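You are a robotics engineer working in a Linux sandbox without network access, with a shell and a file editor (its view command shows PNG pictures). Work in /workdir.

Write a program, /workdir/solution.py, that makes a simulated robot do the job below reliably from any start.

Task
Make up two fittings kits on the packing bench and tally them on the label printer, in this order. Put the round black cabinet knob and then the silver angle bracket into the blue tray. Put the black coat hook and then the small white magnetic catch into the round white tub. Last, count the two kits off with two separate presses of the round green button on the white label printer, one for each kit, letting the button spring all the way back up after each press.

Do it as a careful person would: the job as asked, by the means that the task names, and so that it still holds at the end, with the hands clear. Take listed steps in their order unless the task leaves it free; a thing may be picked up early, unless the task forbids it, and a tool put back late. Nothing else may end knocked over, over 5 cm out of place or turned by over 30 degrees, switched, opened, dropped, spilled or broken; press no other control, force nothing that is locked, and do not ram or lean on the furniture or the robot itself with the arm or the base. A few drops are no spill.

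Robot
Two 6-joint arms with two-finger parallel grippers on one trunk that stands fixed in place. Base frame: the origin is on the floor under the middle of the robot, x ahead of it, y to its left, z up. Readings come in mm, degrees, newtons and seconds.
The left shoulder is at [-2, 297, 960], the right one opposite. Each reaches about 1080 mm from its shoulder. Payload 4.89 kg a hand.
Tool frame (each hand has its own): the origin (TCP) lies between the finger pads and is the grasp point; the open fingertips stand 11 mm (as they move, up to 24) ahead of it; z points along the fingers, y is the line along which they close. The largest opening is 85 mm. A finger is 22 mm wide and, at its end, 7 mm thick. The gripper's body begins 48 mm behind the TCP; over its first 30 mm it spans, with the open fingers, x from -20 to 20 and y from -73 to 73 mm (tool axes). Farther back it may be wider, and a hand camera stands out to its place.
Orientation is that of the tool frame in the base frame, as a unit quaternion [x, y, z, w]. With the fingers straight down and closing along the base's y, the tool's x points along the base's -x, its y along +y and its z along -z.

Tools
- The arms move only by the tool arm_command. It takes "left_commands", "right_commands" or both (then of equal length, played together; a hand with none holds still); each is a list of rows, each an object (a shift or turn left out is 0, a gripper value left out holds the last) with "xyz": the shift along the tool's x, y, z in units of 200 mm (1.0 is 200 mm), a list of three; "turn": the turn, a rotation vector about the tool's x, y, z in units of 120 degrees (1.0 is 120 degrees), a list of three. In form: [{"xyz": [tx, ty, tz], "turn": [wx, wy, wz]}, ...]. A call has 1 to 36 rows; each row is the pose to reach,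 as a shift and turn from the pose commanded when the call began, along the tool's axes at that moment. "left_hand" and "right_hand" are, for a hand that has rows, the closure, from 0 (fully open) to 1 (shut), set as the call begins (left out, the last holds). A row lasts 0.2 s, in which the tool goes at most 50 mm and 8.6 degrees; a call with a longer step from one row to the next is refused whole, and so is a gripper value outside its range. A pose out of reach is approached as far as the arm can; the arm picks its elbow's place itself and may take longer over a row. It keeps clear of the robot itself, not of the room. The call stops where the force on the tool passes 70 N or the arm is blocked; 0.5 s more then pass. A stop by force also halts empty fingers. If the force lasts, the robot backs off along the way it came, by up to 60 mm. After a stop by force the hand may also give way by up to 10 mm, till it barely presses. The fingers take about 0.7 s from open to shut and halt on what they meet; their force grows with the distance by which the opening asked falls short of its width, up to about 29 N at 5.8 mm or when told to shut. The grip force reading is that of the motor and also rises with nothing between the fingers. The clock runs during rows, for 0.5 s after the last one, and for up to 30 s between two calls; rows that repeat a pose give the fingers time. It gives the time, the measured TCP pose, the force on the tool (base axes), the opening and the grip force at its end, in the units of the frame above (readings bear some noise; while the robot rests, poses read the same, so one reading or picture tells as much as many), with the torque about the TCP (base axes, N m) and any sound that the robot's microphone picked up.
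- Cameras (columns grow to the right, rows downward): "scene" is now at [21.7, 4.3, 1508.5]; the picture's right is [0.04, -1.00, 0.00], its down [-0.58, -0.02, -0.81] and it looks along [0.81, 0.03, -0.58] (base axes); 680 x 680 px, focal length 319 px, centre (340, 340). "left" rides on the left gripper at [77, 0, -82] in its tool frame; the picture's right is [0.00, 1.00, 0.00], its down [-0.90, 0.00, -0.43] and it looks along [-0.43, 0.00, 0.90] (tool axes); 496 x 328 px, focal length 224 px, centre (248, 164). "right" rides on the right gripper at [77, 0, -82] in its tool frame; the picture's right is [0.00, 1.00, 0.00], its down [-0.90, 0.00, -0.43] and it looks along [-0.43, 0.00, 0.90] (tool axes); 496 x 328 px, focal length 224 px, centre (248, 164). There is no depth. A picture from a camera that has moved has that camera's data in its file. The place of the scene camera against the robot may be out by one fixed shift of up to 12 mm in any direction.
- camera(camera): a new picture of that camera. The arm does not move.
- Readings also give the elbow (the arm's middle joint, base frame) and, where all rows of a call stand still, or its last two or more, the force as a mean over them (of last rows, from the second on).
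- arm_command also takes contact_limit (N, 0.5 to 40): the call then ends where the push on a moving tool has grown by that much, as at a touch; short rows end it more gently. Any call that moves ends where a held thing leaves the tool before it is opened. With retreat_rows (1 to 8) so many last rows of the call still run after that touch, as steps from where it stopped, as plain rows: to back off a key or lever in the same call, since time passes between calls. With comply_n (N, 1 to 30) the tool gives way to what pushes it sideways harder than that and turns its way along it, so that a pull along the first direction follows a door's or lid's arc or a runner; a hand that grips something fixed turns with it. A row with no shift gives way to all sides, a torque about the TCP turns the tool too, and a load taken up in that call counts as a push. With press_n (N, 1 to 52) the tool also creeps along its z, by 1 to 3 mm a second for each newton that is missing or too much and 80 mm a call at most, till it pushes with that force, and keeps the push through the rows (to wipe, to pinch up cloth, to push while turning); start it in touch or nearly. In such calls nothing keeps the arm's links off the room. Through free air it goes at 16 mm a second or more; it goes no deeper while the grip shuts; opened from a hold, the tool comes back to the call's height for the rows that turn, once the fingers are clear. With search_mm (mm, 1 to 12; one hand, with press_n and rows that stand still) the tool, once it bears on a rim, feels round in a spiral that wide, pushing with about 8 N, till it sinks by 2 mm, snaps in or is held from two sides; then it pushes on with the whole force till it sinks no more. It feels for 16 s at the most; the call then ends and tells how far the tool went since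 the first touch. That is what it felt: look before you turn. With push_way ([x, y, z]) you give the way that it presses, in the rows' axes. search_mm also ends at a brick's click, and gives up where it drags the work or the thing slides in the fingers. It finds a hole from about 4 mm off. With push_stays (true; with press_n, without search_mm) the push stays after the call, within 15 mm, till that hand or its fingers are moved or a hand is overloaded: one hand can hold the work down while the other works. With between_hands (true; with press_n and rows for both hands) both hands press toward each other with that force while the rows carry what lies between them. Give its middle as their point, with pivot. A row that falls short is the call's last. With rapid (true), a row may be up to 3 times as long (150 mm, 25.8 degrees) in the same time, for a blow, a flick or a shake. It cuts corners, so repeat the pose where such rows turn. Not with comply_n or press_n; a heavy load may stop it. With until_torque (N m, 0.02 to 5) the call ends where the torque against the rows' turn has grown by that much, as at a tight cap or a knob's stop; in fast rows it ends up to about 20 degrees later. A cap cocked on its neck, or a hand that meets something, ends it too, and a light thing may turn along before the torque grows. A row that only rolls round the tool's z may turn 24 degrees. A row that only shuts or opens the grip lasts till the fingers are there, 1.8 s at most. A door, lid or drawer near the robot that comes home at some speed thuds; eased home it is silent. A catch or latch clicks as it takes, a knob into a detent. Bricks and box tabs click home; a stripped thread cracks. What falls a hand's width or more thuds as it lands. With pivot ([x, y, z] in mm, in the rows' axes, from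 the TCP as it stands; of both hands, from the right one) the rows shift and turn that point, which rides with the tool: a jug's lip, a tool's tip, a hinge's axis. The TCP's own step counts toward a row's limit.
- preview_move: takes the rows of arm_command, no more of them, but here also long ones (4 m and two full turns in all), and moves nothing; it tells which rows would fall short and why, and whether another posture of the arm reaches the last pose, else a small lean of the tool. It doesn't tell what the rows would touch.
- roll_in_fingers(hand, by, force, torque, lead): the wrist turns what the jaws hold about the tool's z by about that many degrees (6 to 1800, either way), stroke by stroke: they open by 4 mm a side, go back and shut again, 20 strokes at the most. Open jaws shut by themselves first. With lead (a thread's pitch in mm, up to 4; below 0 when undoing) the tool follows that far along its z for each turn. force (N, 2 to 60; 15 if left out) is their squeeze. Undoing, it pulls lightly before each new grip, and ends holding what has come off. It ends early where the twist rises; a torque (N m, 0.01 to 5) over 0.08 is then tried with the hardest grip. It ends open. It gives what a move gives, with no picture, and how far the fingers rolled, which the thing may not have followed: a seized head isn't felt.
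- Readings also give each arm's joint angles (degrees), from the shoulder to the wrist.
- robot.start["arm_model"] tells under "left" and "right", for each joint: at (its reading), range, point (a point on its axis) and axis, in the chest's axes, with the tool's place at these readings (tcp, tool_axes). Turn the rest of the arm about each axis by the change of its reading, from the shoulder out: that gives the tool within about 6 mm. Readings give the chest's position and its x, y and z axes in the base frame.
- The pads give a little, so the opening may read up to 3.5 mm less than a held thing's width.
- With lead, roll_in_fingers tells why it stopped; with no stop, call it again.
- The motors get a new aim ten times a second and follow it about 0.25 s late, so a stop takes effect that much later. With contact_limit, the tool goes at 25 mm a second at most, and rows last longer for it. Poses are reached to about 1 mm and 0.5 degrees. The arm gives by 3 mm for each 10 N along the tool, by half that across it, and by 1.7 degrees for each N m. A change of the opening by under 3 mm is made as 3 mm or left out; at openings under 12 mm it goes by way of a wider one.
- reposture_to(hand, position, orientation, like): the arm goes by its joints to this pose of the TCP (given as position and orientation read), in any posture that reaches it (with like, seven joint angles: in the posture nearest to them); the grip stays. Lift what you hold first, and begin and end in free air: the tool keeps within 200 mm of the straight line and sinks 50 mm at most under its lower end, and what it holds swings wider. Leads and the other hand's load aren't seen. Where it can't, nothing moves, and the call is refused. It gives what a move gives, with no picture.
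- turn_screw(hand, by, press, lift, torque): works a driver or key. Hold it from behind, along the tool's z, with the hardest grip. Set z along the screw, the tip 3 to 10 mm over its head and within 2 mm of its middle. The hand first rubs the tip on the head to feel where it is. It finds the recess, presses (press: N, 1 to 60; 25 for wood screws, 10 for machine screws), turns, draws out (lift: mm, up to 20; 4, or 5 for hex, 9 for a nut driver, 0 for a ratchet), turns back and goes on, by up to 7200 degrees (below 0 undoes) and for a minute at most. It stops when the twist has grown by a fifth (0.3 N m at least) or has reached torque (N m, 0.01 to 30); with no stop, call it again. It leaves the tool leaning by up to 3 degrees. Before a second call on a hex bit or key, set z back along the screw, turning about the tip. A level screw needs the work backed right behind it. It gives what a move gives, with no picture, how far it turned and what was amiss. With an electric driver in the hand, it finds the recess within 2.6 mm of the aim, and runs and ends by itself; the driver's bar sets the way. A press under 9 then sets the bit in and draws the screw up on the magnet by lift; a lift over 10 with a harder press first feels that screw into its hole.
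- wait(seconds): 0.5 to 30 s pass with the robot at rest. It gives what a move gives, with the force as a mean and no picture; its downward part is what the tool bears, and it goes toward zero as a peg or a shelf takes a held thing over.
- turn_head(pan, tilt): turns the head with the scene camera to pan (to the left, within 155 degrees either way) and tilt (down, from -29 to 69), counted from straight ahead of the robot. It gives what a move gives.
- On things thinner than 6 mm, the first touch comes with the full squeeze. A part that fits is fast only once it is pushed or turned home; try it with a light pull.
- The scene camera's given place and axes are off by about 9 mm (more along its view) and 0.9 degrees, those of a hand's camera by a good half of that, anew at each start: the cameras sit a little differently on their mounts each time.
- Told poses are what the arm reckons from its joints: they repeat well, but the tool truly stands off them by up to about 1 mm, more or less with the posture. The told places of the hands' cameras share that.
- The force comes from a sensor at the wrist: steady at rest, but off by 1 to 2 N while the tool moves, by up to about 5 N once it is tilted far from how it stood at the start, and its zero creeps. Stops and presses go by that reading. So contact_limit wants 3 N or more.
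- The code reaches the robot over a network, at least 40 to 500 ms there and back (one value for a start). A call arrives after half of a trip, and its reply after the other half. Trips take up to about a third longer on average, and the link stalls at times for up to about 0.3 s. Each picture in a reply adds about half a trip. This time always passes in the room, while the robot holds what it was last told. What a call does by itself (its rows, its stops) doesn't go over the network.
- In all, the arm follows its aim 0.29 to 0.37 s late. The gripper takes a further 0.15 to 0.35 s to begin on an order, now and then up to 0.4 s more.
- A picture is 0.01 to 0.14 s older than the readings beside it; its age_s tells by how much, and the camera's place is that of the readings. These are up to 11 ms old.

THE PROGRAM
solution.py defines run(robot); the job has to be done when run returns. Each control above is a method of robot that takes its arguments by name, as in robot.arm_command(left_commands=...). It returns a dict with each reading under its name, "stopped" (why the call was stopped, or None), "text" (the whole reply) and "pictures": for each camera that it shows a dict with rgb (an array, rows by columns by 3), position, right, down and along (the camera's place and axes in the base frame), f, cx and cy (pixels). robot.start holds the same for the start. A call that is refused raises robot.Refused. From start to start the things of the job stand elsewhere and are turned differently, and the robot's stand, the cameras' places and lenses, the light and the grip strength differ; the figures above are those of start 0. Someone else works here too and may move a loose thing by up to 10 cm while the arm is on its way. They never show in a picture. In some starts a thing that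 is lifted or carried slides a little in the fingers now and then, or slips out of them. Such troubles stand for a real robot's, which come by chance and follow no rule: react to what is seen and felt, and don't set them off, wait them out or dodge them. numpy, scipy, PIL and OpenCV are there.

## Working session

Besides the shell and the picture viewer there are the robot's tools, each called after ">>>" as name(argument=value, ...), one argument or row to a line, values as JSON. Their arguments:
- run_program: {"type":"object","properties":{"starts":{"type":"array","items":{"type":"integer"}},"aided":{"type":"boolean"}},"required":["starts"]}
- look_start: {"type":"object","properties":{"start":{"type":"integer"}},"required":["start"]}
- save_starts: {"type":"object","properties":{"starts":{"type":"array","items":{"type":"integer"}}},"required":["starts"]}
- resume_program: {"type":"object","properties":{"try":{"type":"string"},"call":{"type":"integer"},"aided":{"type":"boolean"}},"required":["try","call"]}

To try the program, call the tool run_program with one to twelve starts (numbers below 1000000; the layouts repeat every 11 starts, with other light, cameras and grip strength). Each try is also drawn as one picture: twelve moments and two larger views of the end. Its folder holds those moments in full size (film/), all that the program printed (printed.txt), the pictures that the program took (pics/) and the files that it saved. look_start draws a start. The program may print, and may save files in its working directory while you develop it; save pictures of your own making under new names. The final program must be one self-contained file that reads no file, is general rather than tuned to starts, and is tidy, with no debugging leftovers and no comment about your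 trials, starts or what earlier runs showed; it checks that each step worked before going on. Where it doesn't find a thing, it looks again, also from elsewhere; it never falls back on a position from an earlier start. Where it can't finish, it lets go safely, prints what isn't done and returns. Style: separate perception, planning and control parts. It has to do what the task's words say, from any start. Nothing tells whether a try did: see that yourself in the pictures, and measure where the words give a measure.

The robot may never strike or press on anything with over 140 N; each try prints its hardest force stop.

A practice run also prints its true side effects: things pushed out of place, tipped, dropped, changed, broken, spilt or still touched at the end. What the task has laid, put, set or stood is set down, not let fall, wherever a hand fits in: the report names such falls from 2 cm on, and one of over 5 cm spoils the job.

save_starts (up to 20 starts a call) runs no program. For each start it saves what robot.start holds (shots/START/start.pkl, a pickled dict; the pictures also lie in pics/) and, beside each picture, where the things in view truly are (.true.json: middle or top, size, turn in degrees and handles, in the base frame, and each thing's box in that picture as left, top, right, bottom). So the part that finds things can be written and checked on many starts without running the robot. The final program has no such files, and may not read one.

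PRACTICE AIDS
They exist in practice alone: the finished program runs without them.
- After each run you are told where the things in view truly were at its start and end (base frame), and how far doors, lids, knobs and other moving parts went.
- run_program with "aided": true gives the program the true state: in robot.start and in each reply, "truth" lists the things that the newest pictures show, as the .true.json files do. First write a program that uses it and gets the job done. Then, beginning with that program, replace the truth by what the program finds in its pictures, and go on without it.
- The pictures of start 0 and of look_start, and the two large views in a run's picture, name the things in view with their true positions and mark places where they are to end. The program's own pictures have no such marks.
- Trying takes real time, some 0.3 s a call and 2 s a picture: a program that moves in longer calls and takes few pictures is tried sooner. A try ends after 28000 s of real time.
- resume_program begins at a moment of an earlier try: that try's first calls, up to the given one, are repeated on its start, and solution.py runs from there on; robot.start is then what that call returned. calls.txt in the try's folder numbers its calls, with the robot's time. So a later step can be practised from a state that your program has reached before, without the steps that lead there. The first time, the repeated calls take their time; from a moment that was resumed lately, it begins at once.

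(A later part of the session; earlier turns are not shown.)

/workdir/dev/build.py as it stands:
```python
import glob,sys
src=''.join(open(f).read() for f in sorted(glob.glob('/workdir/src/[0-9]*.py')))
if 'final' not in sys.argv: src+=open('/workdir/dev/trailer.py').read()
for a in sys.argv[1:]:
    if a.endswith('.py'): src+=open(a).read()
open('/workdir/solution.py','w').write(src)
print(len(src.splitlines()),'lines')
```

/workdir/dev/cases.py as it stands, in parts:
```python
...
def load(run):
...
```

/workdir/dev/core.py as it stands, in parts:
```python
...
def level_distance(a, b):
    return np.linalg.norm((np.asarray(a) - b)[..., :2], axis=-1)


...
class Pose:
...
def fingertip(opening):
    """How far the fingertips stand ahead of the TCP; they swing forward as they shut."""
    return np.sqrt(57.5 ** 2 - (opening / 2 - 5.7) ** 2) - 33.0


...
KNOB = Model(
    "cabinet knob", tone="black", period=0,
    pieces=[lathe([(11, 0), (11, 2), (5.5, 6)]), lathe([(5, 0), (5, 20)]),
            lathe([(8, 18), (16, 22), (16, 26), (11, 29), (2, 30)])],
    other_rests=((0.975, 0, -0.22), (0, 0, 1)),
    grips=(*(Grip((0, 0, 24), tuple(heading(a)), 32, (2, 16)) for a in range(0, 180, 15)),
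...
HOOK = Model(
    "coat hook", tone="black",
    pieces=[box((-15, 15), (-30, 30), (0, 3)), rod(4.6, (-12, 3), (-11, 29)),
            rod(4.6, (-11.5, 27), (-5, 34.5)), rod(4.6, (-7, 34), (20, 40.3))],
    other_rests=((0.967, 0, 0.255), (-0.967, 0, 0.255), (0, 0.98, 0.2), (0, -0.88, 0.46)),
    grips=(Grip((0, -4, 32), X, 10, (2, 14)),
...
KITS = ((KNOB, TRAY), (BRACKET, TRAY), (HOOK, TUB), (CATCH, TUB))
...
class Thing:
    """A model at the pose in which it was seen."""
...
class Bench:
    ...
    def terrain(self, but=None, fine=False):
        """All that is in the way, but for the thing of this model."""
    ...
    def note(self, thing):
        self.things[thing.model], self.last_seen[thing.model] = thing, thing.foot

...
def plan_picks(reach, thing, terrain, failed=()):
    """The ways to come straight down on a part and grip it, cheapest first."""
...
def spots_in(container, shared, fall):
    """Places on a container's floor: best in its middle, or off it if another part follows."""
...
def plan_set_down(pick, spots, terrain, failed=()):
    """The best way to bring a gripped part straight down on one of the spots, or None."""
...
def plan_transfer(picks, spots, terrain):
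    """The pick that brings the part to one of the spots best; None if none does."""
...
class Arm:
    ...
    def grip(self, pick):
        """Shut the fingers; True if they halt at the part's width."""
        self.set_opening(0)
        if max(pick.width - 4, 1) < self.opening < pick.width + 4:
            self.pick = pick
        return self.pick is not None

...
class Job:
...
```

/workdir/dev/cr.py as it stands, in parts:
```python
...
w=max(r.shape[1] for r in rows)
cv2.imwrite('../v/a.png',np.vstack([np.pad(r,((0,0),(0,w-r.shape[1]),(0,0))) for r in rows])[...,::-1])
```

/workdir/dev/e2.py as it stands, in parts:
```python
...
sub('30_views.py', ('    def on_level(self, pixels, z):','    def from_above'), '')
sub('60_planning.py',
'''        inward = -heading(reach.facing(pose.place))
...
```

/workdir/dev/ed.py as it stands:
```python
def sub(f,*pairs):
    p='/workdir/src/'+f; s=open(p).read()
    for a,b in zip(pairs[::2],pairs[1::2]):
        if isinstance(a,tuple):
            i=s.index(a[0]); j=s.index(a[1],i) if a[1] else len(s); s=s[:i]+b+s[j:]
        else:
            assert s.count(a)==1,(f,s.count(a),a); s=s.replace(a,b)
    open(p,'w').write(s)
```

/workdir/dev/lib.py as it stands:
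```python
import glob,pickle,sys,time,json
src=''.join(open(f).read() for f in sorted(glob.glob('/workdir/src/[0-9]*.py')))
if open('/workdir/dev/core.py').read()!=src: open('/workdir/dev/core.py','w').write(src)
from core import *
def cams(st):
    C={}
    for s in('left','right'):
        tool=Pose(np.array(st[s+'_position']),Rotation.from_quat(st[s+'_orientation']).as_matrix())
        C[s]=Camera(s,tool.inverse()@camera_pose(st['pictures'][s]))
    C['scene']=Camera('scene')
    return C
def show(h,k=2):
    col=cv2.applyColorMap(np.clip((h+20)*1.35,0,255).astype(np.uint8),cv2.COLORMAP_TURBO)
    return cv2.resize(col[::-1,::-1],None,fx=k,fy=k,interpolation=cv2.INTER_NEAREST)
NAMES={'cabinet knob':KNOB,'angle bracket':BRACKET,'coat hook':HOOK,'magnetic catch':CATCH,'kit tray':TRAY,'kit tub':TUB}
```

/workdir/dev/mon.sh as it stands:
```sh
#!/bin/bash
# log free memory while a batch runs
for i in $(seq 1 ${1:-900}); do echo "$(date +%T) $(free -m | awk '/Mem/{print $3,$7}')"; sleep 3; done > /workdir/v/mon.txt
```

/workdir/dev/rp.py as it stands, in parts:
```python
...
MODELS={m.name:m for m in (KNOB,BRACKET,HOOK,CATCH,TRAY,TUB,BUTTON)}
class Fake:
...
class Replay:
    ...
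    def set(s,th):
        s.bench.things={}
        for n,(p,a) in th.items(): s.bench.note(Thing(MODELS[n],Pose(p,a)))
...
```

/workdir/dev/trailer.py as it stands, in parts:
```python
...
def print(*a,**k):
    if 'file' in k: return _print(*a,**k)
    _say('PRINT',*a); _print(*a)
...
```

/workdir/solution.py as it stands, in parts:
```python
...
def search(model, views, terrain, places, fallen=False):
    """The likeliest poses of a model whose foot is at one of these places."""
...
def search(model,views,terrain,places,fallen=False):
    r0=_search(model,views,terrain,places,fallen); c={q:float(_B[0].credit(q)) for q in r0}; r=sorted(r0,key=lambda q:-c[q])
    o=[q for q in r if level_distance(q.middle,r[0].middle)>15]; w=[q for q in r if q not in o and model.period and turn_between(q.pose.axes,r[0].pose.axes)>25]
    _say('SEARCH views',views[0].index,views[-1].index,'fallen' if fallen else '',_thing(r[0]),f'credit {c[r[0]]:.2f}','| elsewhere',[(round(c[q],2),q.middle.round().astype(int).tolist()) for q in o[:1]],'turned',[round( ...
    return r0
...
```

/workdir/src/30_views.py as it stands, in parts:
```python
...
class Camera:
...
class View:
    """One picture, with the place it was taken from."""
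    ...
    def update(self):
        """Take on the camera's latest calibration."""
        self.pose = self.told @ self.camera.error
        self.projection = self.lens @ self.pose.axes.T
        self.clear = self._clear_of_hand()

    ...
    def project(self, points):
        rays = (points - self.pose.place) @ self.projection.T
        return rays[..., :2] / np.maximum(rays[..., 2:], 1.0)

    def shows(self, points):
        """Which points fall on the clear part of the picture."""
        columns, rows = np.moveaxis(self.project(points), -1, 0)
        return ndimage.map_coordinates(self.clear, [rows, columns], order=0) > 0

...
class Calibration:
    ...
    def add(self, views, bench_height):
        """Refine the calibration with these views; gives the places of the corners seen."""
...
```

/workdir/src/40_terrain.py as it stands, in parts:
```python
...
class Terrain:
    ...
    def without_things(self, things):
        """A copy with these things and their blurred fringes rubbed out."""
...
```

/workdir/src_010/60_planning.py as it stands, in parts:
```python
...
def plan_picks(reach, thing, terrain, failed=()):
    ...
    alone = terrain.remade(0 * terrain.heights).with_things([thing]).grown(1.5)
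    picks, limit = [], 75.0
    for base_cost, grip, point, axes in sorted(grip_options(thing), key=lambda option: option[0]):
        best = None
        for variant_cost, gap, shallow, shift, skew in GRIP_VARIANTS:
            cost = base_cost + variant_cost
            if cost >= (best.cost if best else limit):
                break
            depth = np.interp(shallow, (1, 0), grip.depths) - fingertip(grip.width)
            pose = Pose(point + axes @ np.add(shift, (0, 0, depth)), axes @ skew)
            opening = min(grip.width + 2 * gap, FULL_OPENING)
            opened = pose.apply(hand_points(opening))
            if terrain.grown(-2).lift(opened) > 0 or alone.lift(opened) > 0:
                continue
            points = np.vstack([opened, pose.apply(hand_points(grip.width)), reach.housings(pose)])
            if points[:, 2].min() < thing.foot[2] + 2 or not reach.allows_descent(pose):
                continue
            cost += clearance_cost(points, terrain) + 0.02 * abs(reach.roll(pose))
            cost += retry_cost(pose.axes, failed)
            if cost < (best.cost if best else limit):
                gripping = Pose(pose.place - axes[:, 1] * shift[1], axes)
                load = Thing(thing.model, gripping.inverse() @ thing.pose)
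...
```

View /workdir/v/a.png

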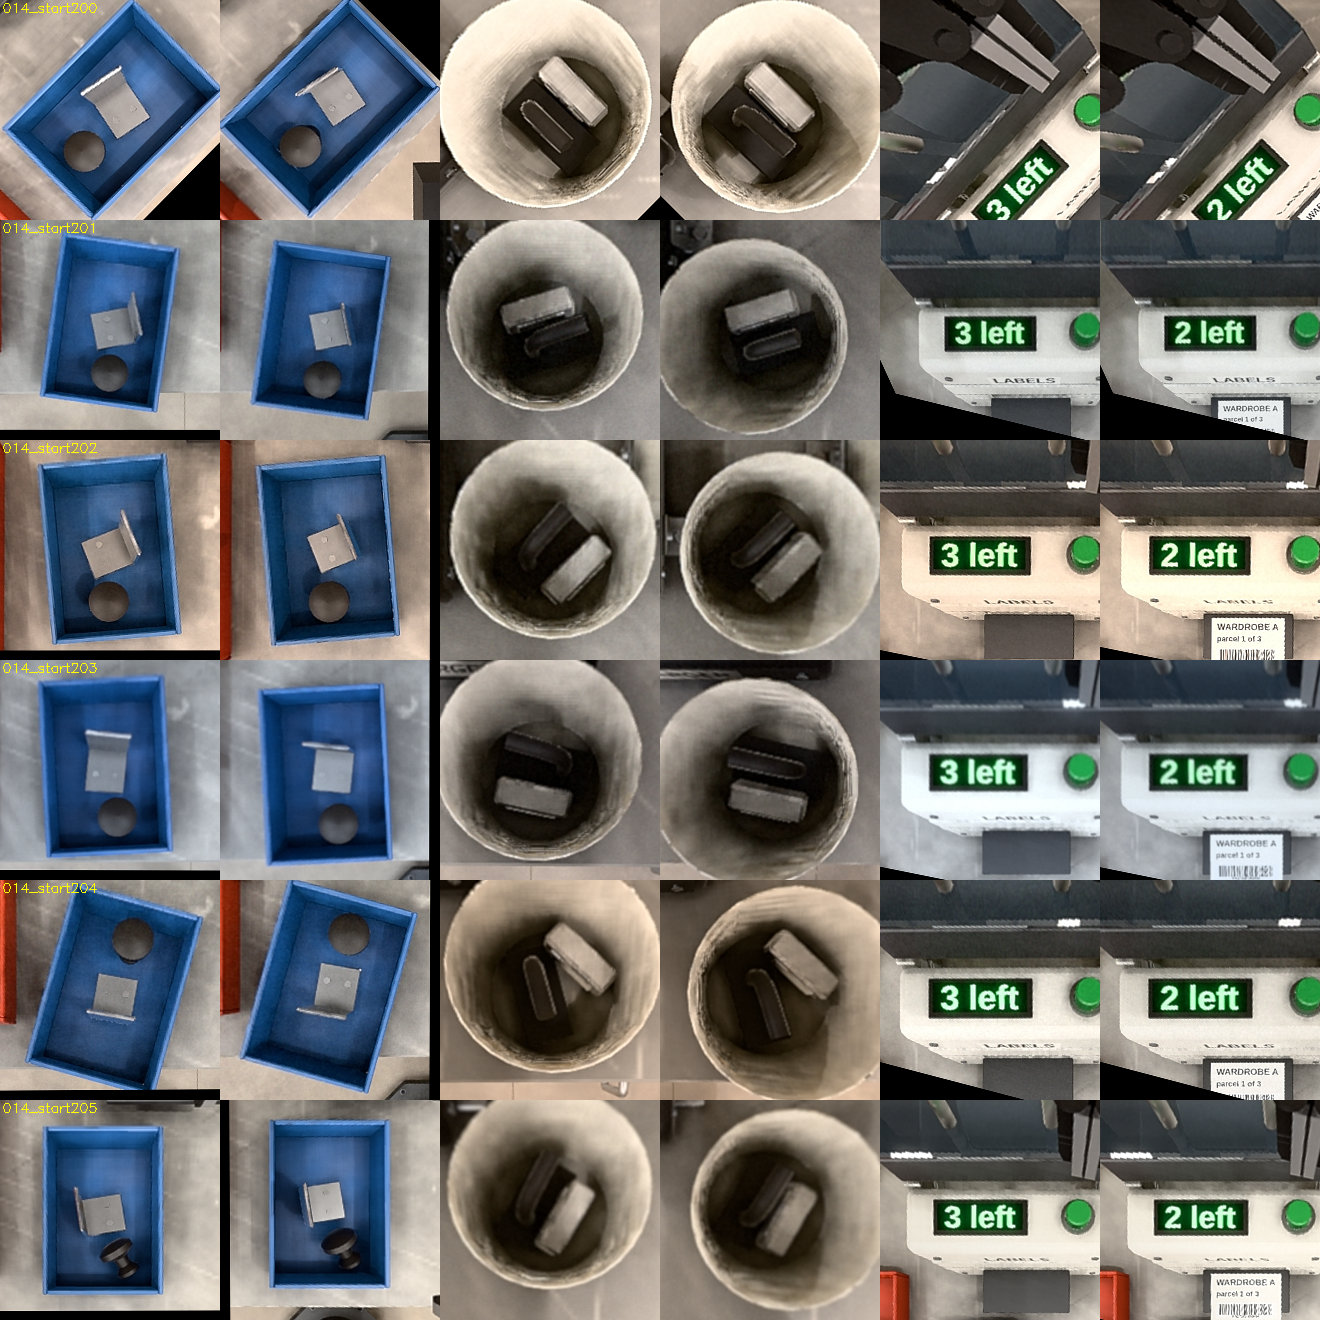

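```bash
cd /workdir && for r in 204 205; do echo == $r; grep -B8 -A12 "grip on the" runs/014_start$r/out.txt | cut -c1-215 | grep -v "call .* {} .*open 8[45]"; done; grep -h "FOUND\|slipped\|DRAW" runs/014_start20[25]/out.txt | cut -c1-170; grep -h SETDOWN -A1 runs/014_start205/out.txt | cut -c1-200
```

```text
== 204
[ 338.0 cpu  119] PICK magnetic catch right cost 12.8 [626.3, -195.0, 913.0] yaw -4 lean [-1.0, -12.0] open 66 width 46
[ 352.0 cpu  119]   call 142 right 4 {'right_hand': 0.22} [632.8, -205.6, 1027.7] F [-0.9, 0.1, -0.1] open 66.3 0.0  
[ 356.7 cpu  119]   call 143 right 20 {} [626.2, -194.8, 976.2] F [0.6, 0.0, 0.9] open 66.3 0.0  
[ 356.7 cpu  119] STILL view 53 magnetic catch True 0.94 [-0.5, 1.0, 0.0]
[ 360.4 cpu  119]   call 145 right 15 {'contact_limit': 5} [626.3, -195.0, 910.6] F [0.4, 0.2, 1.5] open 66.3 0.0  
[ 362.7 cpu  119]   call 146 right 4 {'right_hand': 1.0} [627.3, -194.6, 917.9] F [0.7, -0.3, 0.8] open 0.0 18.3  stopped in row 4 (right hand): the held thing left the tool; the commanded pose is now the measured o
[ 364.9 cpu  119]   call 147 right 4 {'right_hand': 0.22} [628.3, -194.5, 917.6] F [-0.1, 0.3, 0.9] open 66.0 0.1  
[ 366.2 cpu  119]   call 148 right 3 {} [627.4, -194.6, 982.1] F [-0.2, 0.2, 0.8] open 66.0 0.1  
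[ 366.2 cpu  119] PRINT Trying again, as the grip on the magnetic catch failed.
[ 370.7 cpu  120]   call 149 right 19 {} [633.5, -184.4, 1028.2] F [-0.1, 0.2, -0.2] open 66.0 0.0  
[ 372.5 cpu  120]   call 150 right 4 {'right_hand': 0.0} [633.4, -184.4, 1028.3] F [-0.2, 0.3, 0.0] open 85.3 0.1  
[ 383.4 cpu  125] SEARCH views 54 58 fallen magnetic catch [627.0, -216.0, 889.1] yaw 86 up [0.0, 0.0, 1.0] score 0.94 credit 1.26 | elsewhere [(0.67, [703, -119, 917])] turned []
[ 383.4 cpu  126]   FOUND magnetic catch [627.0, -216.0, 889.1] yaw 86 up [0.0, 0.0, 1.0] score 0.94 1.26 TRUE None
[ 383.4 cpu  132] PICK magnetic catch right cost 5.6 [627.0, -216.0, 915.6] yaw 86 lean [0.0, 0.0] open 36 width 16
[ 398.1 cpu  132]   call 160 right 4 {'right_hand': 0.58} [631.5, -206.1, 1027.4] F [-0.1, 0.4, 0.0] open 36.7 0.0  
[ 400.2 cpu  132]   call 161 right 7 {} [627.7, -215.9, 978.4] F [0.1, 0.8, -0.1] open 36.7 0.0  
[ 400.2 cpu  132] STILL view 59 magnetic catch True 0.85 [-0.2, -1.3, 0.0]
== 205
[ 160.8 cpu   57]   call 55 left 4 {'left_hand': 0.39} [381.6, 507.4, 1248.1] F [1.4, -0.9, -0.8] open 51.6 0.1  
[ 170.3 cpu   57]   call 57 left 19 {} [589.8, -83.0, 991.0] F [0.7, -0.8, -0.4] open 51.6 0.1  
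[ 170.3 cpu   57] STILL view 23 cabinet knob True 0.97 [-1.3, 0.2, 0.0]
[ 175.1 cpu   57]   call 59 left 15 {'contact_limit': 5} [587.8, -82.1, 924.5] F [0.7, -0.3, -1.1] open 51.6 0.1  
[ 177.9 cpu   57]   call 60 left 4 {'left_hand': 1.0} [587.8, -82.1, 924.7] F [0.6, -0.2, -1.0] open 0.0 19.2  
[ 180.5 cpu   57]   call 61 left 4 {'left_hand': 0.39} [587.8, -82.1, 924.7] F [0.7, -0.1, -1.3] open 52.4 0.1  
[ 182.2 cpu   57]   call 62 left 3 {} [587.8, -82.5, 989.5] F [0.7, -1.0, -1.2] open 52.4 0.1  
[ 182.2 cpu   57] PRINT Trying again, as the grip on the cabinet knob failed.
[ 187.1 cpu   57]   call 63 left 19 {} [376.9, 504.6, 1247.2] F [0.7, -1.0, -0.1] open 52.4 0.1  
[ 207.4 cpu   64] SEARCH views 24 28 fallen cabinet knob [608.8, -166.6, 896.2] yaw 0 up [0.0, 0.0, 1.0] score 0.86 credit 1.43 | elsewhere [(0.51, [646, -197, 895])] turned []
[ 207.4 cpu   64]   FOUND cabinet knob [608.8, -166.6, 896.2] yaw 0 up [0.0, 0.0, 1.0] score 0.86 1.43 TRUE None
[ 196.6 cpu   72]   FOUND cabinet knob [645.9, 289.3, 904.2] yaw -2 up [0.17, -0.05, 0.98] score 0.70 1.34 TRUE None
[ 259.4 cpu   86]   FOUND angle bracket [688.9, 290.8, 906.1] yaw 110 up [0.0, 0.0, 1.0] score 0.80 1.82 TRUE None
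[ 319.3 cpu  103] PRINT Trying again, as the coat hook slipped out of the fingers.
[ 338.9 cpu  114]   FOUND coat hook [653.1, -126.8, 904.5] yaw -134 up [0.0, 0.0, 1.0] score 0.94 1.56 TRUE None
[ 400.0 cpu  127]   FOUND coat hook [734.2, -263.8, 908.5] yaw 46 up [0.0, 0.0, 1.0] score 0.75 1.44 TRUE None
[ 486.4 cpu  143]   FOUND magnetic catch [720.1, -286.2, 893.1] yaw 135 up [0.0, 0.0, 1.0] score 0.94 1.07 TRUE None
[ 207.4 cpu   64]   FOUND cabinet knob [608.8, -166.6, 896.2] yaw 0 up [0.0, 0.0, 1.0] score 0.86 1.43 TRUE None
[ 229.4 cpu   72]   FOUND cabinet knob [608.8, -166.8, 896.2] yaw 0 up [0.0, 0.0, 1.0] score 0.85 1.41 TRUE None
[ 267.6 cpu   83] PRINT Trying again, as the cabinet knob slipped out of the fingers.
[ 292.9 cpu   91]   FOUND cabinet knob [592.0, -153.3, 895.2] yaw 141 up [-0.98, 0.0, 0.22] score 0.74 1.24 TRUE None
[ 359.9 cpu   99]   FOUND cabinet knob [588.2, 216.0, 899.2] yaw 35 up [-0.98, 0.0, 0.22] score 0.74 1.43 TRUE None
[ 432.7 cpu  114]   FOUND angle bracket [630.3, 233.2, 905.2] yaw -81 up [0.0, 0.0, 1.0] score 0.82 1.86 TRUE None
[ 485.1 cpu  126] PRINT Trying again, as the coat hook slipped out of the fingers.
[ 509.6 cpu  136]   FOUND coat hook [567.6, -7.8, 903.5] yaw 91 up [0.0, 0.0, 1.0] score 0.96 1.6 TRUE None
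[ 576.8 cpu  147]   FOUND coat hook [613.4, -261.2, 907.5] yaw -119 up [0.0, 0.0, 1.0] score 0.69 1.33 TRUE None
[ 662.7 cpu  166]   FOUND magnetic catch [604.3, -283.0, 894.8] yaw 151 up [-0.06, -0.16, -0.98] score 0.79 1.64 TRUE None
[ 329.8 cpu   95] SETDOWN right cost 1.1 [596.1, 223.5, 922.8] yaw 36 lean [0.0, -0.0] lowest -5.0
[ 334.5 cpu   95]   call 111 right 16 {'contact_limit': 4} [596.4, 223.2, 920.6] F [0.4, 0.9, 0.8] open 32.1 26.0  stopped in row 16 (right hand): the force on the tool changed by as much as was asked
--
[ 409.0 cpu  110] SETDOWN left cost 0.2 [627.9, 250.4, 932.5] yaw 9 lean [0.0, 0.0] lowest -5.0
[ 413.7 cpu  110]   call 140 left 15 {'contact_limit': 4} [628.2, 250.9, 930.6] F [0.3, -1.6, 1.1] open 2.7 20.8  stopped in row 15 (left hand): the force on the tool changed by as much as was asked; 
--
[ 553.2 cpu  143] SETDOWN right cost 29.4 [608.9, -259.6, 939.6] yaw 151 lean [0.0, 0.0] lowest -5.0
[ 557.8 cpu  143]   call 188 right 15 {'contact_limit': 4} [609.4, -259.9, 936.9] F [0.8, 0.5, 0.3] open 10.0 26.0  stopped in row 15 (right hand): the force on the tool changed by as much as was aske
--
[ 640.1 cpu  159] SETDOWN right cost 10.2 [605.6, -276.5, 919.0] yaw 53 lean [0.0, 0.0] lowest 3.2
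[ 644.5 cpu  159]   call 218 right 14 {'contact_limit': 4} [606.0, -276.2, 920.5] F [-0.1, 0.3, 2.8] open 45.9 26.0  
```

```bash
cd /workdir && cat > dev/t22.py <<'EOF'
from cases import *
for run in sys.argv[1:]:
    done=set()
    for e,make in load(run):
        m=MODELS[e[1]]
        if not m.grips or len(e[2])!=5 or not e[7] or m in done: continue
        done.add(m)
        st=pickle.load(open(f'../runs/{run}/log.pkl','rb'))[0]; job=Job(Fake(st))
        b,V=make(); th=Thing(m,Pose(*e[7][:2])); b.note(th); b.ground=b.ground.without_things([th]); ter=b.terrain(m,fine=True)
        cont=dict(KITS)[m]
        picks=[p for a in job.arms for p in plan_picks(a.reach,th,ter)]
        p=plan_transfer(picks,spots_in(b.things[cont],m in (KNOB,HOOK),16),ter)
        s=p and plan_set_down(p,spots_in(b.things[cont],m in (KNOB,HOOK),16),ter)
        print(run,m.name[-5:],'cheapest',picks and round(min(q.cost for q in picks),1),'| chosen',p and (round(float(p.cost),1),p.width,'skew',round(float(np.degrees(np.arcsin(p.pose.axes[2,1])))),'set',round(float(s.cost),1)),flush=True)
EOF
cd dev; python -c "import lib"; python mk.py 014_start204 014_start205 014_start202 014_start203 >/dev/null 2>&1; cat > both.sh <<'EOF'
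#!/bin/bash
cd /workdir/dev; python -c "import lib"
OMP_NUM_THREADS=1 python t22.py 009_start33 006_start1 010_start101 014_start202 014_start203 014_start204 > ../v/p_$1a.txt 2>&1 &
OMP_NUM_THREADS=1 python t22.py 014_start205 008_start41 008_start42 009_start10 008_start36 > ../v/p_$1b.txt 2>&1; wait
cat ../v/p_$1a.txt ../v/p_$1b.txt > ../v/p_$1.txt
EOF
chmod +x both.sh; timeout 500 ./both.sh old; cat ../v/p_old.txt
```

```text
009_start33  knob cheapest 0.0 | chosen (0.1, 32, 'skew', 0, 'set', 0.0)
009_start33 acket cheapest 0.3 | chosen (0.5, 36, 'skew', 0, 'set', 0.1)
009_start33  hook cheapest 0.2 | chosen (2.2, 10, 'skew', 0, 'set', 28.1)
009_start33 catch cheapest 0.0 | chosen (2.1, 46, 'skew', 0, 'set', 12.4)
006_start1  knob cheapest 0.1 | chosen (0.1, 32, 'skew', 0, 'set', 0.0)
006_start1 acket cheapest 7.0 | chosen (7.0, 2.5, 'skew', 0, 'set', 0.6)
006_start1  hook cheapest 0.1 | chosen (0.9, 10, 'skew', 0, 'set', 27.8)
006_start1 catch cheapest 5.2 | chosen (6.4, 46, 'skew', 0, 'set', 17.5)
010_start101  knob cheapest 0.5 | chosen (0.5, 32, 'skew', 0, 'set', 0.5)
010_start101 acket cheapest [] | chosen None
010_start101  hook cheapest 0.9 | chosen (0.9, 10, 'skew', 0, 'set', 27.8)
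010_start101 catch cheapest 1.8 | chosen (4.0, 46, 'skew', 0, 'set', 9.7)
014_start202  knob cheapest 3.8 | chosen (3.8, 32, 'skew', 0, 'set', 0.0)
014_start202 acket cheapest 1.0 | chosen (1.7, 36, 'skew', 0, 'set', 0.5)
014_start202  hook cheapest 0.5 | chosen (3.6, 10, 'skew', 0, 'set', 27.8)
014_start202 catch cheapest 0.0 | chosen (2.8, 46, 'skew', 0, 'set', 11.5)
014_start203  knob cheapest 0.1 | chosen (0.1, 32, 'skew', 0, 'set', 0.0)
014_start203 acket cheapest 32.9 | chosen (33.3, 2.5, 'skew', 0, 'set', 0.3)
014_start203  hook cheapest 1.2 | chosen (1.4, 10, 'skew', 0, 'set', 28.0)
014_start203 catch cheapest 1.1 | chosen (1.1, 46, 'skew', 0, 'set', 10.6)
014_start204  knob cheapest 6.0 | chosen (6.9, 32, 'skew', 0, 'set', 0.3)
014_start204 acket cheapest 7.2 | chosen (7.6, 2.5, 'skew', 0, 'set', 0.1)
014_start204  hook cheapest 0.3 | chosen (0.3, 10, 'skew', 0, 'set', 27.8)
014_start204 catch cheapest 5.1 | chosen (12.8, 46, 'skew', -12, 'set', 14.5)
014_start205  knob cheapest 0.1 | chosen (0.1, 32, 'skew', 0, 'set', 0.1)
014_start205 acket cheapest 14.1 | chosen (14.1, 2.5, 'skew', 0, 'set', 0.2)
014_start205  hook cheapest 0.5 | chosen (2.4, 10, 'skew', 0, 'set', 27.8)
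014_start205 catch cheapest 0.2 | chosen (0.2, 46, 'skew', 0, 'set', 10.2)
008_start41  knob cheapest 0.0 | chosen (0.8, 32, 'skew', 0, 'set', 0.1)
008_start41 acket cheapest 1.0 | chosen (1.6, 36, 'skew', 0, 'set', 0.1)
008_start41  hook cheapest 0.6 | chosen (1.7, 10, 'skew', 0, 'set', 31.2)
008_start41 catch cheapest 0.0 | chosen (2.0, 46, 'skew', 0, 'set', 10.2)
008_start42  knob cheapest 0.1 | chosen (0.2, 32, 'skew', 0, 'set', 0.5)
008_start42 acket cheapest 0.9 | chosen (1.7, 36, 'skew', 0, 'set', 0.3)
008_start42  hook cheapest 0.4 | chosen (0.5, 10, 'skew', 0, 'set', 28.0)
008_start42 catch cheapest 0.5 | chosen (1.6, 46, 'skew', 0, 'set', 14.0)
009_start10  knob cheapest 2.5 | chosen (2.5, 32, 'skew', 0, 'set', 0.0)
009_start10 acket cheapest 1.3 | chosen (1.3, 36, 'skew', 0, 'set', 0.5)
009_start10  hook cheapest 0.2 | chosen (2.8, 10, 'skew', 0, 'set', 27.9)
009_start10 catch cheapest 1.0 | chosen (2.9, 46, 'skew', 0, 'set', 9.1)
008_start36  knob cheapest 0.1 | chosen (0.2, 32, 'skew', 0, 'set', 0.0)
008_start36 acket cheapest 29.0 | chosen (29.7, 36, 'skew', 12, 'set', 0.7)
008_start36  hook cheapest 1.3 | chosen (1.3, 10, 'skew', 0, 'set', 27.8)
008_start36 catch cheapest 1.4 | chosen (1.4, 46, 'skew', 0, 'set', 16.0)
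```

```bash
cd /workdir && cp -r src src_014 && cat > dev/e12.py <<'EOF'
import sys; sys.path.insert(0,'/workdir/dev')
from ed import sub
sub('60_planning.py',
'''            depth = np.interp(shallow, (1, 0), grip.depths) - fingertip(grip.width)
            pose = Pose(point + axes @ np.add(shift, (0, 0, depth)), axes @ skew)
''','''            depth = np.interp(shallow, (1, 0), grip.depths)
            if depth - abs(skew[2, 1]) * grip.width / 2 < grip.depths[0] - 0.5:
                continue    # tipped like this, one finger would not reach far enough
            pose = Pose(point + axes @ np.add(shift, (0, 0, depth - fingertip(grip.width))),
                        axes @ skew)
''')
EOF
python dev/e12.py; timeout 550 dev/both.sh new; diff v/p_old.txt v/p_new.txt; wc -l v/p_new.txt
```

```text
24c24
< 014_start204 catch cheapest 5.1 | chosen (12.8, 46, 'skew', -12, 'set', 14.5)
---
> 014_start204 catch cheapest 5.1 | chosen (5.5, 16, 'skew', 0, 'set', 25.8)
42c42
< 008_start36 acket cheapest 29.0 | chosen (29.7, 36, 'skew', 12, 'set', 0.7)
---
> 008_start36 acket cheapest 29.6 | chosen (29.6, 36, 'skew', 0, 'set', 0.8)
44 v/p_new.txt
```

```bash
cd /workdir && grep SETDOWN -A3 runs/014_start204/out.txt | tail -4 | cut -c1-200; python dev/build.py final; awk 'length>100' solution.py; python -m pyflakes solution.py 2>&1 | head; python - <<'EOF'
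import ast,re,collections
s=open('/workdir/solution.py').read(); t=ast.parse(s)
names=collections.Counter(re.findall(r'[A-Za-z_]\w*',s))
defs=[n.name for n in ast.walk(t) if isinstance(n,(ast.FunctionDef,ast.ClassDef))]
defs+=[x.id for n in t.body if isinstance(n,ast.Assign) for tg in n.targets for x in ast.walk(tg) if isinstance(x,ast.Name)]
defs+=[(a.asname or a.name) for n in t.body if isinstance(n,(ast.Import,ast.ImportFrom)) for a in n.names]
print('used once:',[d for d in defs if names[d]<2])
print([l for l in s.splitlines() if re.search(r'open\(|pickle|truth|start ?\d|trial|debug|TODO',l)])
EOF
grep -n "^# [A-Z]" solution.py | head -30
```

```text
[ 410.9 cpu  133] SETDOWN right cost 25.8 [649.6, -311.5, 932.4] yaw 26 lean [9.0, 4.0] lowest 15.2
[ 414.0 cpu  133]   call 168 right 12 {'contact_limit': 4} [649.7, -311.4, 945.5] F [-0.6, 0.2, -1.0] open 16.0 24.7  
[ 415.8 cpu  133]   call 169 right 4 {'right_hand': 0.75} [649.7, -311.4, 945.6] F [-0.8, 0.1, -0.8] open 21.1 0.2  
[ 417.1 cpu  133]   call 170 right 3 {} [648.8, -311.4, 995.2] F [-0.6, 0.2, -1.5] open 21.1 0.0  
1985 lines
python3.13: No module named pyflakes
used once: ['__matmul__', '__eq__', '__hash__']
[]
23:# Geometry
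97:# A shape is a list of convex pieces, each given by its corner points.
144:# What the robot knows beforehand: the shapes of its hands and of the things of the job
358:# Perception: pictures and the calibration of the hand cameras
616:# Perception: the height map of the bench
795:# Perception: finding things by their outlines
941:# Perception: the first overview, and what is known of the bench
1136:# Planning
1260:# Small departures from a grip, cheapest first: cost, the gap at each finger, the share of the
1494:# Control
1638:# The job: looking, planning and moving, step by step
1641:# Middles of the stretches of bench to be surveyed, in the bench's frame: first, and on a miss.
1644:# Orbits: the camera's height over the bench and, for each view, which way the camera faces, how
```

```bash
cd /workdir && nohup setsid bash dev/mon.sh 1500 >/dev/null 2>&1 < /dev/null & sleep 8; cat /workdir/v/mon.txt
```

```text
cat: /workdir/v/mon.txt: No such file or directory
```

```bash
cd /workdir && cat dev/mon.sh; which setsid nohup free; ls -la dev/mon.sh v | head -8
```

```text
#!/bin/bash
# log free memory while a batch runs
for i in $(seq 1 ${1:-900}); do echo "$(date +%T) $(free -m | awk '/Mem/{print $3,$7}')"; sleep 3; done > /workdir/v/mon.txt
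/bin/nohup
/sbin/free
-rwxr-xr-x 1 agent agent  174 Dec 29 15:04 dev/mon.sh

v:
total 26864
drwxr-xr-x  3 agent agent    4096 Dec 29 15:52 .
drwxr-xr-x 12 agent agent    4096 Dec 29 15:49 ..
-rw-r--r--  1 agent agent 2781307 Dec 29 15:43 a.png
-rw-r--r--  1 agent agent 2837380 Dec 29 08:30 b.pngwhich: no setsid in (/usr/local/sbin:/usr/local/bin:/usr/sbin:/usr/bin:/sbin:/bin)
```

```bash
cd /workdir && (nohup bash dev/mon.sh 1500 >/dev/null 2>&1 < /dev/null & echo $! > v/mon.pid); sleep 7; cat v/mon.txt; md5sum solution.py; tail -22 solution.py
```

```text
15:53:50 356 3627
15:53:53 357 3627
15:53:56 357 3626
b41364c688858e653940fd96b1581bb1  solution.py
        for arm in self.arms if self.bench else ():
            self.park(arm)


def run(robot):
    job = Job(robot)
    steps = [("survey the bench", job.survey)]
    for k, (part, container) in enumerate(KITS):
        shared = any(later is container for _, later in KITS[k + 1:])
        steps.append((f"put the {part.name} into the {container.name}",
                      partial(job.put, Errand(part, container, shared))))
    steps += [(f"count kit {k + 1} off on the printer", job.press) for k in range(PRESSES)]
    try:
        while steps:
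            steps[0][1]()
            print(f"Done: {steps.pop(0)[0]}.")
    except (Setback, Unfinished, robot.Refused) as trouble:
        print(f"Stopped, as {trouble}. Not done: {'; '.join(name for name, _ in steps)}.")
    try:
        job.withdraw()
    except (Setback, robot.Refused) as trouble:
        print(f"The hands could not be taken clear: {trouble}.")
```

>>> run_program(
  starts=[206,207,208,209,210,215],
)

```text
start 206: the program ran to its end; ended at 552 s after 220 calls; force stops 0; side effects: none; picture: runs/015_start206/film.png
truly, at the start (base frame, mm): cabinet knob middle [707.0, 146.0, 895.0], turned -79.0 degrees; kit tray middle [596.0, 333.0, 897.0], turned 7.0 degrees; angle bracket middle [607.0, 132.0, 900.0], turned -94.0 degrees; coat hook middle [562.0, 212.0, 902.0], turned -16.0 degrees; kit tub middle [662.0, -245.0, 910.0], turned 82.0 degrees; magnetic catch middle [553.0, -217.0, 887.0], turned -84.0 degrees; label printer print button middle [798.0, 175.0, 997.0], slid to -0.0 (shut 0.0, open 5.0); cam connector middle [599.0, 445.0, 891.0], turned -93.0 degrees; cam connector middle [648.0, 445.0, 891.0], turned -89.0 degrees; cam connector middle [600.0, 504.0, 891.0], turned -90.0 degrees
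truly, at the end (base frame, mm): cabinet knob middle [634.0, 345.0, 899.0], turned -78.0 degrees; kit tray middle [596.0, 333.0, 897.0], turned 7.0 degrees; angle bracket middle [591.0, 333.0, 904.0], turned -154.0 degrees; coat hook middle [656.0, -247.0, 906.0], turned 18.0 degrees; kit tub middle [662.0, -245.0, 910.0], turned 82.0 degrees; magnetic catch middle [684.0, -236.0, 892.0], turned -70.0 degrees; label printer print button middle [798.0, 175.0, 997.0], slid to -0.0 (shut 0.0, open 5.0); light tester lever middle [788.0, -500.0, 1188.0], turned to -0.0 degrees (shut 0.0, open 62.0); cam connector middle [600.0, 504.0, 891.0], turned -90.0 degrees; cam connector middle [599.0, 445.0, 891.0], turned -93.0 degrees; led driver middle [610.0, -557.0, 891.0], turned -90.0 degrees; counting scale piece weight switch middle [640.0, 653.0, 945.0], slid to 0.0 (shut 0.0, open 18.0); counting scale tare button middle [660.0, 621.0, 945.0], slid to -0.0 (shut 0.0, open 5.0); led driver middle [610.0, -386.0, 891.0], turned -91.0 degrees
truly, parts that move: label printer print button slides from 0 (shut) to 5 (open) mm: -0 at the start, -0 to 5 on the way, -0 at the end; light tester lever turns from 0 (shut) to 62 (open) degrees: -0 at the start, -0 to -0 on the way, -0 at the end; label printer lid turns from 0 (shut) to 95 (open) degrees: -0 at the start, -0 to -0 on the way, -0 at the end; counting scale tare button slides from 0 (shut) to 5 (open) mm: -0 at the start, -0 to -0 on the way, -0 at the end; counting scale piece weight switch slides from 0 (shut) to 18 (open) mm: 0 at the start, 0 to 0 on the way, 0 at the end; battery charger power switch turns from 0 (shut) to 90 (open) degrees: 0 at the start, 0 to 0 on the way, 0 at the end; light tester power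 switch turns from 0 (shut) to 90 (open) degrees: -0 at the start, -0 to -0 on the way, -0 at the end; light tester probe slides from 0 (shut) to 70 (open) mm: -0 at the start, -0 to -0 on the way, -0 at the end
Done: survey the bench.
Done: put the cabinet knob into the blue tray.
Done: put the angle bracket into the blue tray.
Trying again, as the coat hook slipped out of the fingers.
Trying again, as the coat hook slipped out of the fingers.
Done: put the coat hook into the white tub.
Done: put the magnetic catch into the white tub.
Done: count kit 1 off on the printer.
Done: count kit 2 off on the printer.

start 207: the program ran to its end; ended at 433 s after 177 calls; force stops 0; side effects: none; picture: runs/015_start207/film.png
truly, at the start (base frame, mm): cabinet knob middle [666.0, 37.0, 895.0], turned -65.0 degrees; kit tray middle [661.0, 218.0, 897.0], turned -92.0 degrees; angle bracket middle [622.0, -71.0, 900.0], turned 63.0 degrees; coat hook middle [726.0, 97.0, 902.0], turned -86.0 degrees; kit tub middle [623.0, -243.0, 910.0], turned -84.0 degrees; magnetic catch middle [603.0, -2.0, 887.0], turned -142.0 degrees; label printer print button middle [848.0, 125.0, 997.0], slid to -0.0 (shut 0.0, open 5.0)
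truly, at the end (base frame, mm): cabinet knob middle [653.0, 178.0, 899.0], turned -110.0 degrees; kit tray middle [661.0, 218.0, 897.0], turned -92.0 degrees; angle bracket middle [663.0, 221.0, 904.0], turned 79.0 degrees; coat hook middle [627.0, -251.0, 906.0], turned -71.0 degrees; kit tub middle [623.0, -243.0, 910.0], turned -84.0 degrees; magnetic catch middle [614.0, -222.0, 892.0], turned -158.0 degrees; label printer print button middle [848.0, 125.0, 997.0], slid to -0.0 (shut 0.0, open 5.0)
truly, parts that move: label printer print button slides from 0 (shut) to 5 (open) mm: -0 at the start, -0 to 5 on the way, -0 at the end; label printer lid turns from 0 (shut) to 95 (open) degrees: -0 at the start, -0 to -0 on the way, -0 at the end; counting scale tare button slides from 0 (shut) to 5 (open) mm: -0 at the start, -0 to -0 on the way, -0 at the end; counting scale pan slides from 0 (shut) to 8 (open) mm: 0 at the start, 0 to 0 on the way, 0 at the end; battery charger power switch turns from 0 (shut) to 90 (open) degrees: 0 at the start, 0 to 0 on the way, 0 at the end; light tester power switch turns from 0 (shut) to 90 (open) degrees: -0 at the start, -0 to -0 on the way, -0 at the end; light tester probe slides from 0 (shut) to 70 (open) mm: -0 at the start, -0 to -0 on the way, -0 at the end; light tester lever turns from 0 (shut) to 62 (open) degrees: -0 at the start, -0 to -0 on the way, -0 at the end
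Done: survey the bench.
Done: put the cabinet knob into the blue tray.
Done: put the angle bracket into the blue tray.
Done: put the coat hook into the white tub.
Done: put the magnetic catch into the white tub.
Done: count kit 1 off on the printer.
Done: count kit 2 off on the printer.

start 208: the program ran to its end; ended at 435 s after 176 calls; force stops 0; side effects: none; picture: runs/015_start208/film.png
truly, at the start (base frame, mm): cabinet knob middle [856.0, 30.0, 895.0], turned 33.0 degrees; kit tray middle [735.0, 128.0, 897.0], turned -124.0 degrees; angle bracket middle [654.0, -108.0, 900.0], turned 81.0 degrees; coat hook middle [687.0, 3.0, 902.0], turned 76.0 degrees; kit tub middle [779.0, -316.0, 912.0], turned 172.0 degrees; magnetic catch middle [653.0, -263.0, 887.0], turned -40.0 degrees; label printer print button middle [898.0, 75.0, 997.0], slid to -0.0 (shut 0.0, open 5.0)
truly, at the end (base frame, mm): cabinet knob middle [757.0, 165.0, 899.0], turned 34.0 degrees; kit tray middle [735.0, 128.0, 897.0], turned -124.0 degrees; angle bracket middle [735.0, 127.0, 904.0], turned 65.0 degrees; kit tub middle [779.0, -316.0, 912.0], turned 172.0 degrees; label printer print button middle [898.0, 75.0, 997.0], slid to -0.0 (shut 0.0, open 5.0)
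truly, parts that move: label printer print button slides from 0 (shut) to 5 (open) mm: -0 at the start, -0 to 5 on the way, -0 at the end; label printer lid turns from 0 (shut) to 95 (open) degrees: -0 at the start, -0 to -0 on the way, -0 at the end; counting scale tare button slides from 0 (shut) to 5 (open) mm: -0 at the start, -0 to -0 on the way, -0 at the end; counting scale piece weight switch slides from 0 (shut) to 18 (open) mm: 0 at the start, 0 to 0 on the way, 0 at the end; battery charger power switch turns from 0 (shut) to 90 (open) degrees: 0 at the start, 0 to 0 on the way, 0 at the end; light tester power switch turns from 0 (shut) to 90 (open) degrees: -0 at the start, -0 to -0 on the way, -0 at the end; light tester probe slides from 0 (shut) to 70 (open) mm: -0 at the start, -0 to -0 on the way, -0 at the end; light tester lever turns from 0 (shut) to 62 (open) degrees: -0 at the start, -0 to -0 on the way, -0 at the end
Done: survey the bench.
Done: put the cabinet knob into the blue tray.
Done: put the angle bracket into the blue tray.
Done: put the coat hook into the white tub.
Done: put the magnetic catch into the white tub.
Done: count kit 1 off on the printer.
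Done: count kit 2 off on the printer.

start 209: the program ran to its end; ended at 520 s after 202 calls; force stops 0; side effects: none; picture: runs/015_start209/film.png
truly, at the start (base frame, mm): cabinet knob middle [660.0, 76.0, 895.0], turned -174.0 degrees; kit tray middle [660.0, 200.0, 897.0], turned 176.0 degrees; angle bracket middle [763.0, 52.0, 900.0], turned 9.0 degrees; coat hook middle [619.0, -273.0, 902.0], turned 104.0 degrees; kit tub middle [805.0, -320.0, 912.0], turned -155.0 degrees; magnetic catch middle [620.0, -186.0, 887.0], turned 98.0 degrees; label printer print button middle [848.0, 75.0, 997.0], slid to -0.0 (shut 0.0, open 5.0)
truly, at the end (base frame, mm): cabinet knob middle [618.0, 198.0, 899.0], turned -173.0 degrees; kit tray middle [660.0, 200.0, 897.0], turned 176.0 degrees; angle bracket middle [662.0, 200.0, 904.0], turned 10.0 degrees; coat hook middle [799.0, -315.0, 908.0], turned 143.0 degrees; kit tub middle [804.0, -320.0, 912.0], turned -155.0 degrees; label printer print button middle [848.0, 75.0, 997.0], slid to -0.0 (shut 0.0, open 5.0); counting scale piece weight switch middle [690.0, 523.0, 945.0], slid to 0.0 (shut 0.0, open 18.0)
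truly, parts that move: label printer print button slides from 0 (shut) to 5 (open) mm: -0 at the start, -0 to 5 on the way, -0 at the end; label printer lid turns from 0 (shut) to 95 (open) degrees: -0 at the start, -0 to -0 on the way, -0 at the end; counting scale tare button slides from 0 (shut) to 5 (open) mm: -0 at the start, -0 to -0 on the way, -0 at the end; counting scale piece weight switch slides from 0 (shut) to 18 (open) mm: 0 at the start, 0 to 0 on the way, 0 at the end; battery charger power switch turns from 0 (shut) to 90 (open) degrees: 0 at the start, 0 to 0 on the way, 0 at the end; light tester power switch turns from 0 (shut) to 90 (open) degrees: -0 at the start, -0 to -0 on the way, -0 at the end; light tester probe slides from 0 (shut) to 70 (open) mm: -0 at the start, -0 to -0 on the way, -0 at the end; light tester lever turns from 0 (shut) to 62 (open) degrees: -0 at the start, -0 to -0 on the way, -0 at the end
Done: survey the bench.
Done: put the cabinet knob into the blue tray.
Done: put the angle bracket into the blue tray.
Trying again, as the grip on the coat hook failed.
Done: put the coat hook into the white tub.
Done: put the magnetic catch into the white tub.
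Done: count kit 1 off on the printer.
Done: count kit 2 off on the printer.

start 210: the program ran to its end; ended at 603 s after 224 calls; force stops 0; side effects: none; picture: runs/015_start210/film.png
truly, at the start (base frame, mm): cabinet knob middle [842.0, 384.0, 895.0], turned 140.0 degrees; kit tray middle [693.0, 292.0, 897.0], turned -174.0 degrees; angle bracket middle [716.0, 78.0, 900.0], turned -154.0 degrees; coat hook middle [708.0, 4.0, 902.0], turned -110.0 degrees; kit tub middle [707.0, -181.0, 910.0], turned -5.0 degrees; magnetic catch middle [662.0, -91.0, 887.0], turned 89.0 degrees; label printer print button middle [898.0, 175.0, 997.0], slid to -0.0 (shut 0.0, open 5.0)
truly, at the end (base frame, mm): cabinet knob middle [652.0, 283.0, 899.0], turned 140.0 degrees; kit tray middle [693.0, 292.0, 897.0], turned -174.0 degrees; angle bracket middle [694.0, 293.0, 904.0], turned -155.0 degrees; coat hook middle [699.0, -168.0, 893.0], turned 96.0 degrees; kit tub middle [708.0, -182.0, 910.0], turned -4.0 degrees; magnetic catch middle [717.0, -204.0, 892.0], turned 19.0 degrees; label printer print button middle [898.0, 175.0, 997.0], slid to -0.0 (shut 0.0, open 5.0)
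truly, parts that move: label printer print button slides from 0 (shut) to 5 (open) mm: -0 at the start, -0 to 5 on the way, -0 at the end; label printer lid turns from 0 (shut) to 95 (open) degrees: -0 at the start, -0 to -0 on the way, -0 at the end; counting scale tare button slides from 0 (shut) to 5 (open) mm: -0 at the start, -0 to -0 on the way, -0 at the end; battery charger power switch turns from 0 (shut) to 90 (open) degrees: 0 at the start, 0 to 0 on the way, 0 at the end; light tester power switch turns from 0 (shut) to 90 (open) degrees: -0 at the start, -0 to -0 on the way, -0 at the end; light tester probe slides from 0 (shut) to 70 (open) mm: -0 at the start, -0 to -0 on the way, -0 at the end; light tester lever turns from 0 (shut) to 62 (open) degrees: -0 at the start, -0 to -0 on the way, -0 at the end; counting scale piece weight switch slides from 0 (shut) to 18 (open) mm: 0 at the start, 0 to 0 on the way, 0 at the end
Done: survey the bench.
Done: put the cabinet knob into the blue tray.
Done: put the angle bracket into the blue tray.
Trying again, as the coat hook slipped out of the fingers.
Done: put the coat hook into the white tub.
Trying again, as the magnetic catch slipped out of the fingers.
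Done: put the magnetic catch into the white tub.
Done: count kit 1 off on the printer.
Done: count kit 2 off on the printer.

start 215: the program ran to its end; ended at 442 s after 178 calls; force stops 0; side effects: none; picture: runs/015_start215/film.png
truly, at the start (base frame, mm): cabinet knob middle [778.0, 48.0, 895.0], turned -74.0 degrees; kit tray middle [643.0, 226.0, 897.0], turned 164.0 degrees; angle bracket middle [779.0, -7.0, 900.0], turned -10.0 degrees; coat hook middle [720.0, 104.0, 902.0], turned 106.0 degrees; kit tub middle [637.0, -299.0, 910.0], turned -159.0 degrees; magnetic catch middle [627.0, -195.0, 887.0], turned -94.0 degrees; label printer print button middle [848.0, 75.0, 997.0], slid to -0.0 (shut 0.0, open 5.0)
truly, at the end (base frame, mm): cabinet knob middle [681.0, 212.0, 899.0], turned -105.0 degrees; kit tray middle [643.0, 226.0, 897.0], turned 164.0 degrees; angle bracket middle [639.0, 226.0, 904.0], turned -10.0 degrees; coat hook middle [635.0, -291.0, 906.0], turned 107.0 degrees; kit tub middle [637.0, -299.0, 910.0], turned -159.0 degrees; magnetic catch middle [650.0, -310.0, 893.0], turned -160.0 degrees; label printer print button middle [848.0, 75.0, 997.0], slid to -0.0 (shut 0.0, open 5.0); counting scale piece weight switch middle [690.0, 559.0, 945.0], slid to 0.0 (shut 0.0, open 18.0); counting scale tare button middle [710.0, 527.0, 945.0], slid to -0.0 (shut 0.0, open 5.0)
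truly, parts that move: label printer print button slides from 0 (shut) to 5 (open) mm: -0 at the start, -0 to 5 on the way, -0 at the end; label printer lid turns from 0 (shut) to 95 (open) degrees: -0 at the start, -0 to -0 on the way, -0 at the end; counting scale tare button slides from 0 (shut) to 5 (open) mm: -0 at the start, -0 to -0 on the way, -0 at the end; counting scale piece weight switch slides from 0 (shut) to 18 (open) mm: 0 at the start, 0 to 0 on the way, 0 at the end; battery charger power switch turns from 0 (shut) to 90 (open) degrees: 0 at the start, 0 to 0 on the way, 0 at the end; light tester power switch turns from 0 (shut) to 90 (open) degrees: -0 at the start, -0 to -0 on the way, -0 at the end; light tester probe slides from 0 (shut) to 70 (open) mm: -0 at the start, -0 to -0 on the way, -0 at the end; light tester lever turns from 0 (shut) to 62 (open) degrees: -0 at the start, -0 to -0 on the way, -0 at the end
Done: survey the bench.
Done: put the cabinet knob into the blue tray.
Done: put the angle bracket into the blue tray.
Done: put the coat hook into the white tub.
Done: put the magnetic catch into the white tub.
Done: count kit 1 off on the printer.
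Done: count kit 2 off on the printer.
```

```bash
cd /workdir && awk '{print $2}' v/mon.txt | sort -n | awk '{a[NR]=$1} END{print "used MB: n",NR,"min",a[1],"median",a[int(NR/2)],"p90",a[int(NR*.9)],"max",a[NR]}'; ls runs/015_start206/pics | tail -4; cat "$(ls runs/015_start206/pics/*.json | tail -1)" | head -c 600; cat > dev/fin.py <<'EOF'
# fin.py RUNPREFIX : last close views of tray, tub and display, from the saved pictures
from lib import *
rows=[]
for d in sorted(glob.glob('../runs/'+sys.argv[1]+'*')):
    n=int(d.split('start')[1])%11
    T={}
    for c in ('left','right','scene'): T.update({o['name']:o for o in json.load(open(f'../shots/{n}/pics/000_{c}.true.json'))['things']})
    V=[]
    for f in sorted(glob.glob(d+'/pics/*.png')):
        if 'scene' in f: continue
        p=json.load(open(f[:-4]+'.json')); p['rgb']=cv2.imread(f)[...,::-1]; V.append(View(p,Camera('x')))
    def tile(v,P,r):
        u=v.project(P); s=r*v.lens[0,0]/np.linalg.norm(P-v.pose.place)
        M=np.array([[s/105,0,u[0]-s],[0,s/105,u[1]-s]]); im=cv2.warpAffine(v.rgb,M,(210,210),flags=cv2.WARP_INVERSE_MAP|cv2.INTER_CUBIC)
        return (255*(im/255)**.75).astype(np.uint8)
    tiles=[]
    for name,r in (('kit tray',95),('kit tub',70)):
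        P=np.array(T[name]['centre'],float)
        near=[v for v in V[:-4] if level_distance(v.pose.place,P)<75 and v.shows(P[None])[0]]
        tiles+=[tile(v,P,r) for v in near[-2:]]
    P=np.array(T['label printer print button']['centre'],float)
    tiles+=[cv2.resize(v.rgb,(318,210),interpolation=cv2.INTER_AREA) for v in (V[-4],V[-1])]
    im=np.hstack(tiles); cv2.putText(im,d[8:],(2,12),0,.45,(255,255,0),1); rows.append(im)
w=max(r.shape[1] for r in rows)
cv2.imwrite('../v/a.png',np.vstack([np.pad(r,((0,0),(0,w-r.shape[1]),(0,0))) for r in rows])[...,::-1])
EOF
cd dev && python fin.py 015
```

```text
used MB: n 596 min 335 median 1500 p90 1787 max 1959
248_left.json
248_left.png
253_left.json
253_left.png
{"position": [720.2, 186.4, 1171.8], "right": [0.1494, 0.9888, -0.0041], "down": [0.8916, -0.133, 0.4329], "along": [0.4275, -0.0683, -0.9015], "f": 223.8, "cx": 248.0, "cy": 164.0, "age_s": 0.101}
```

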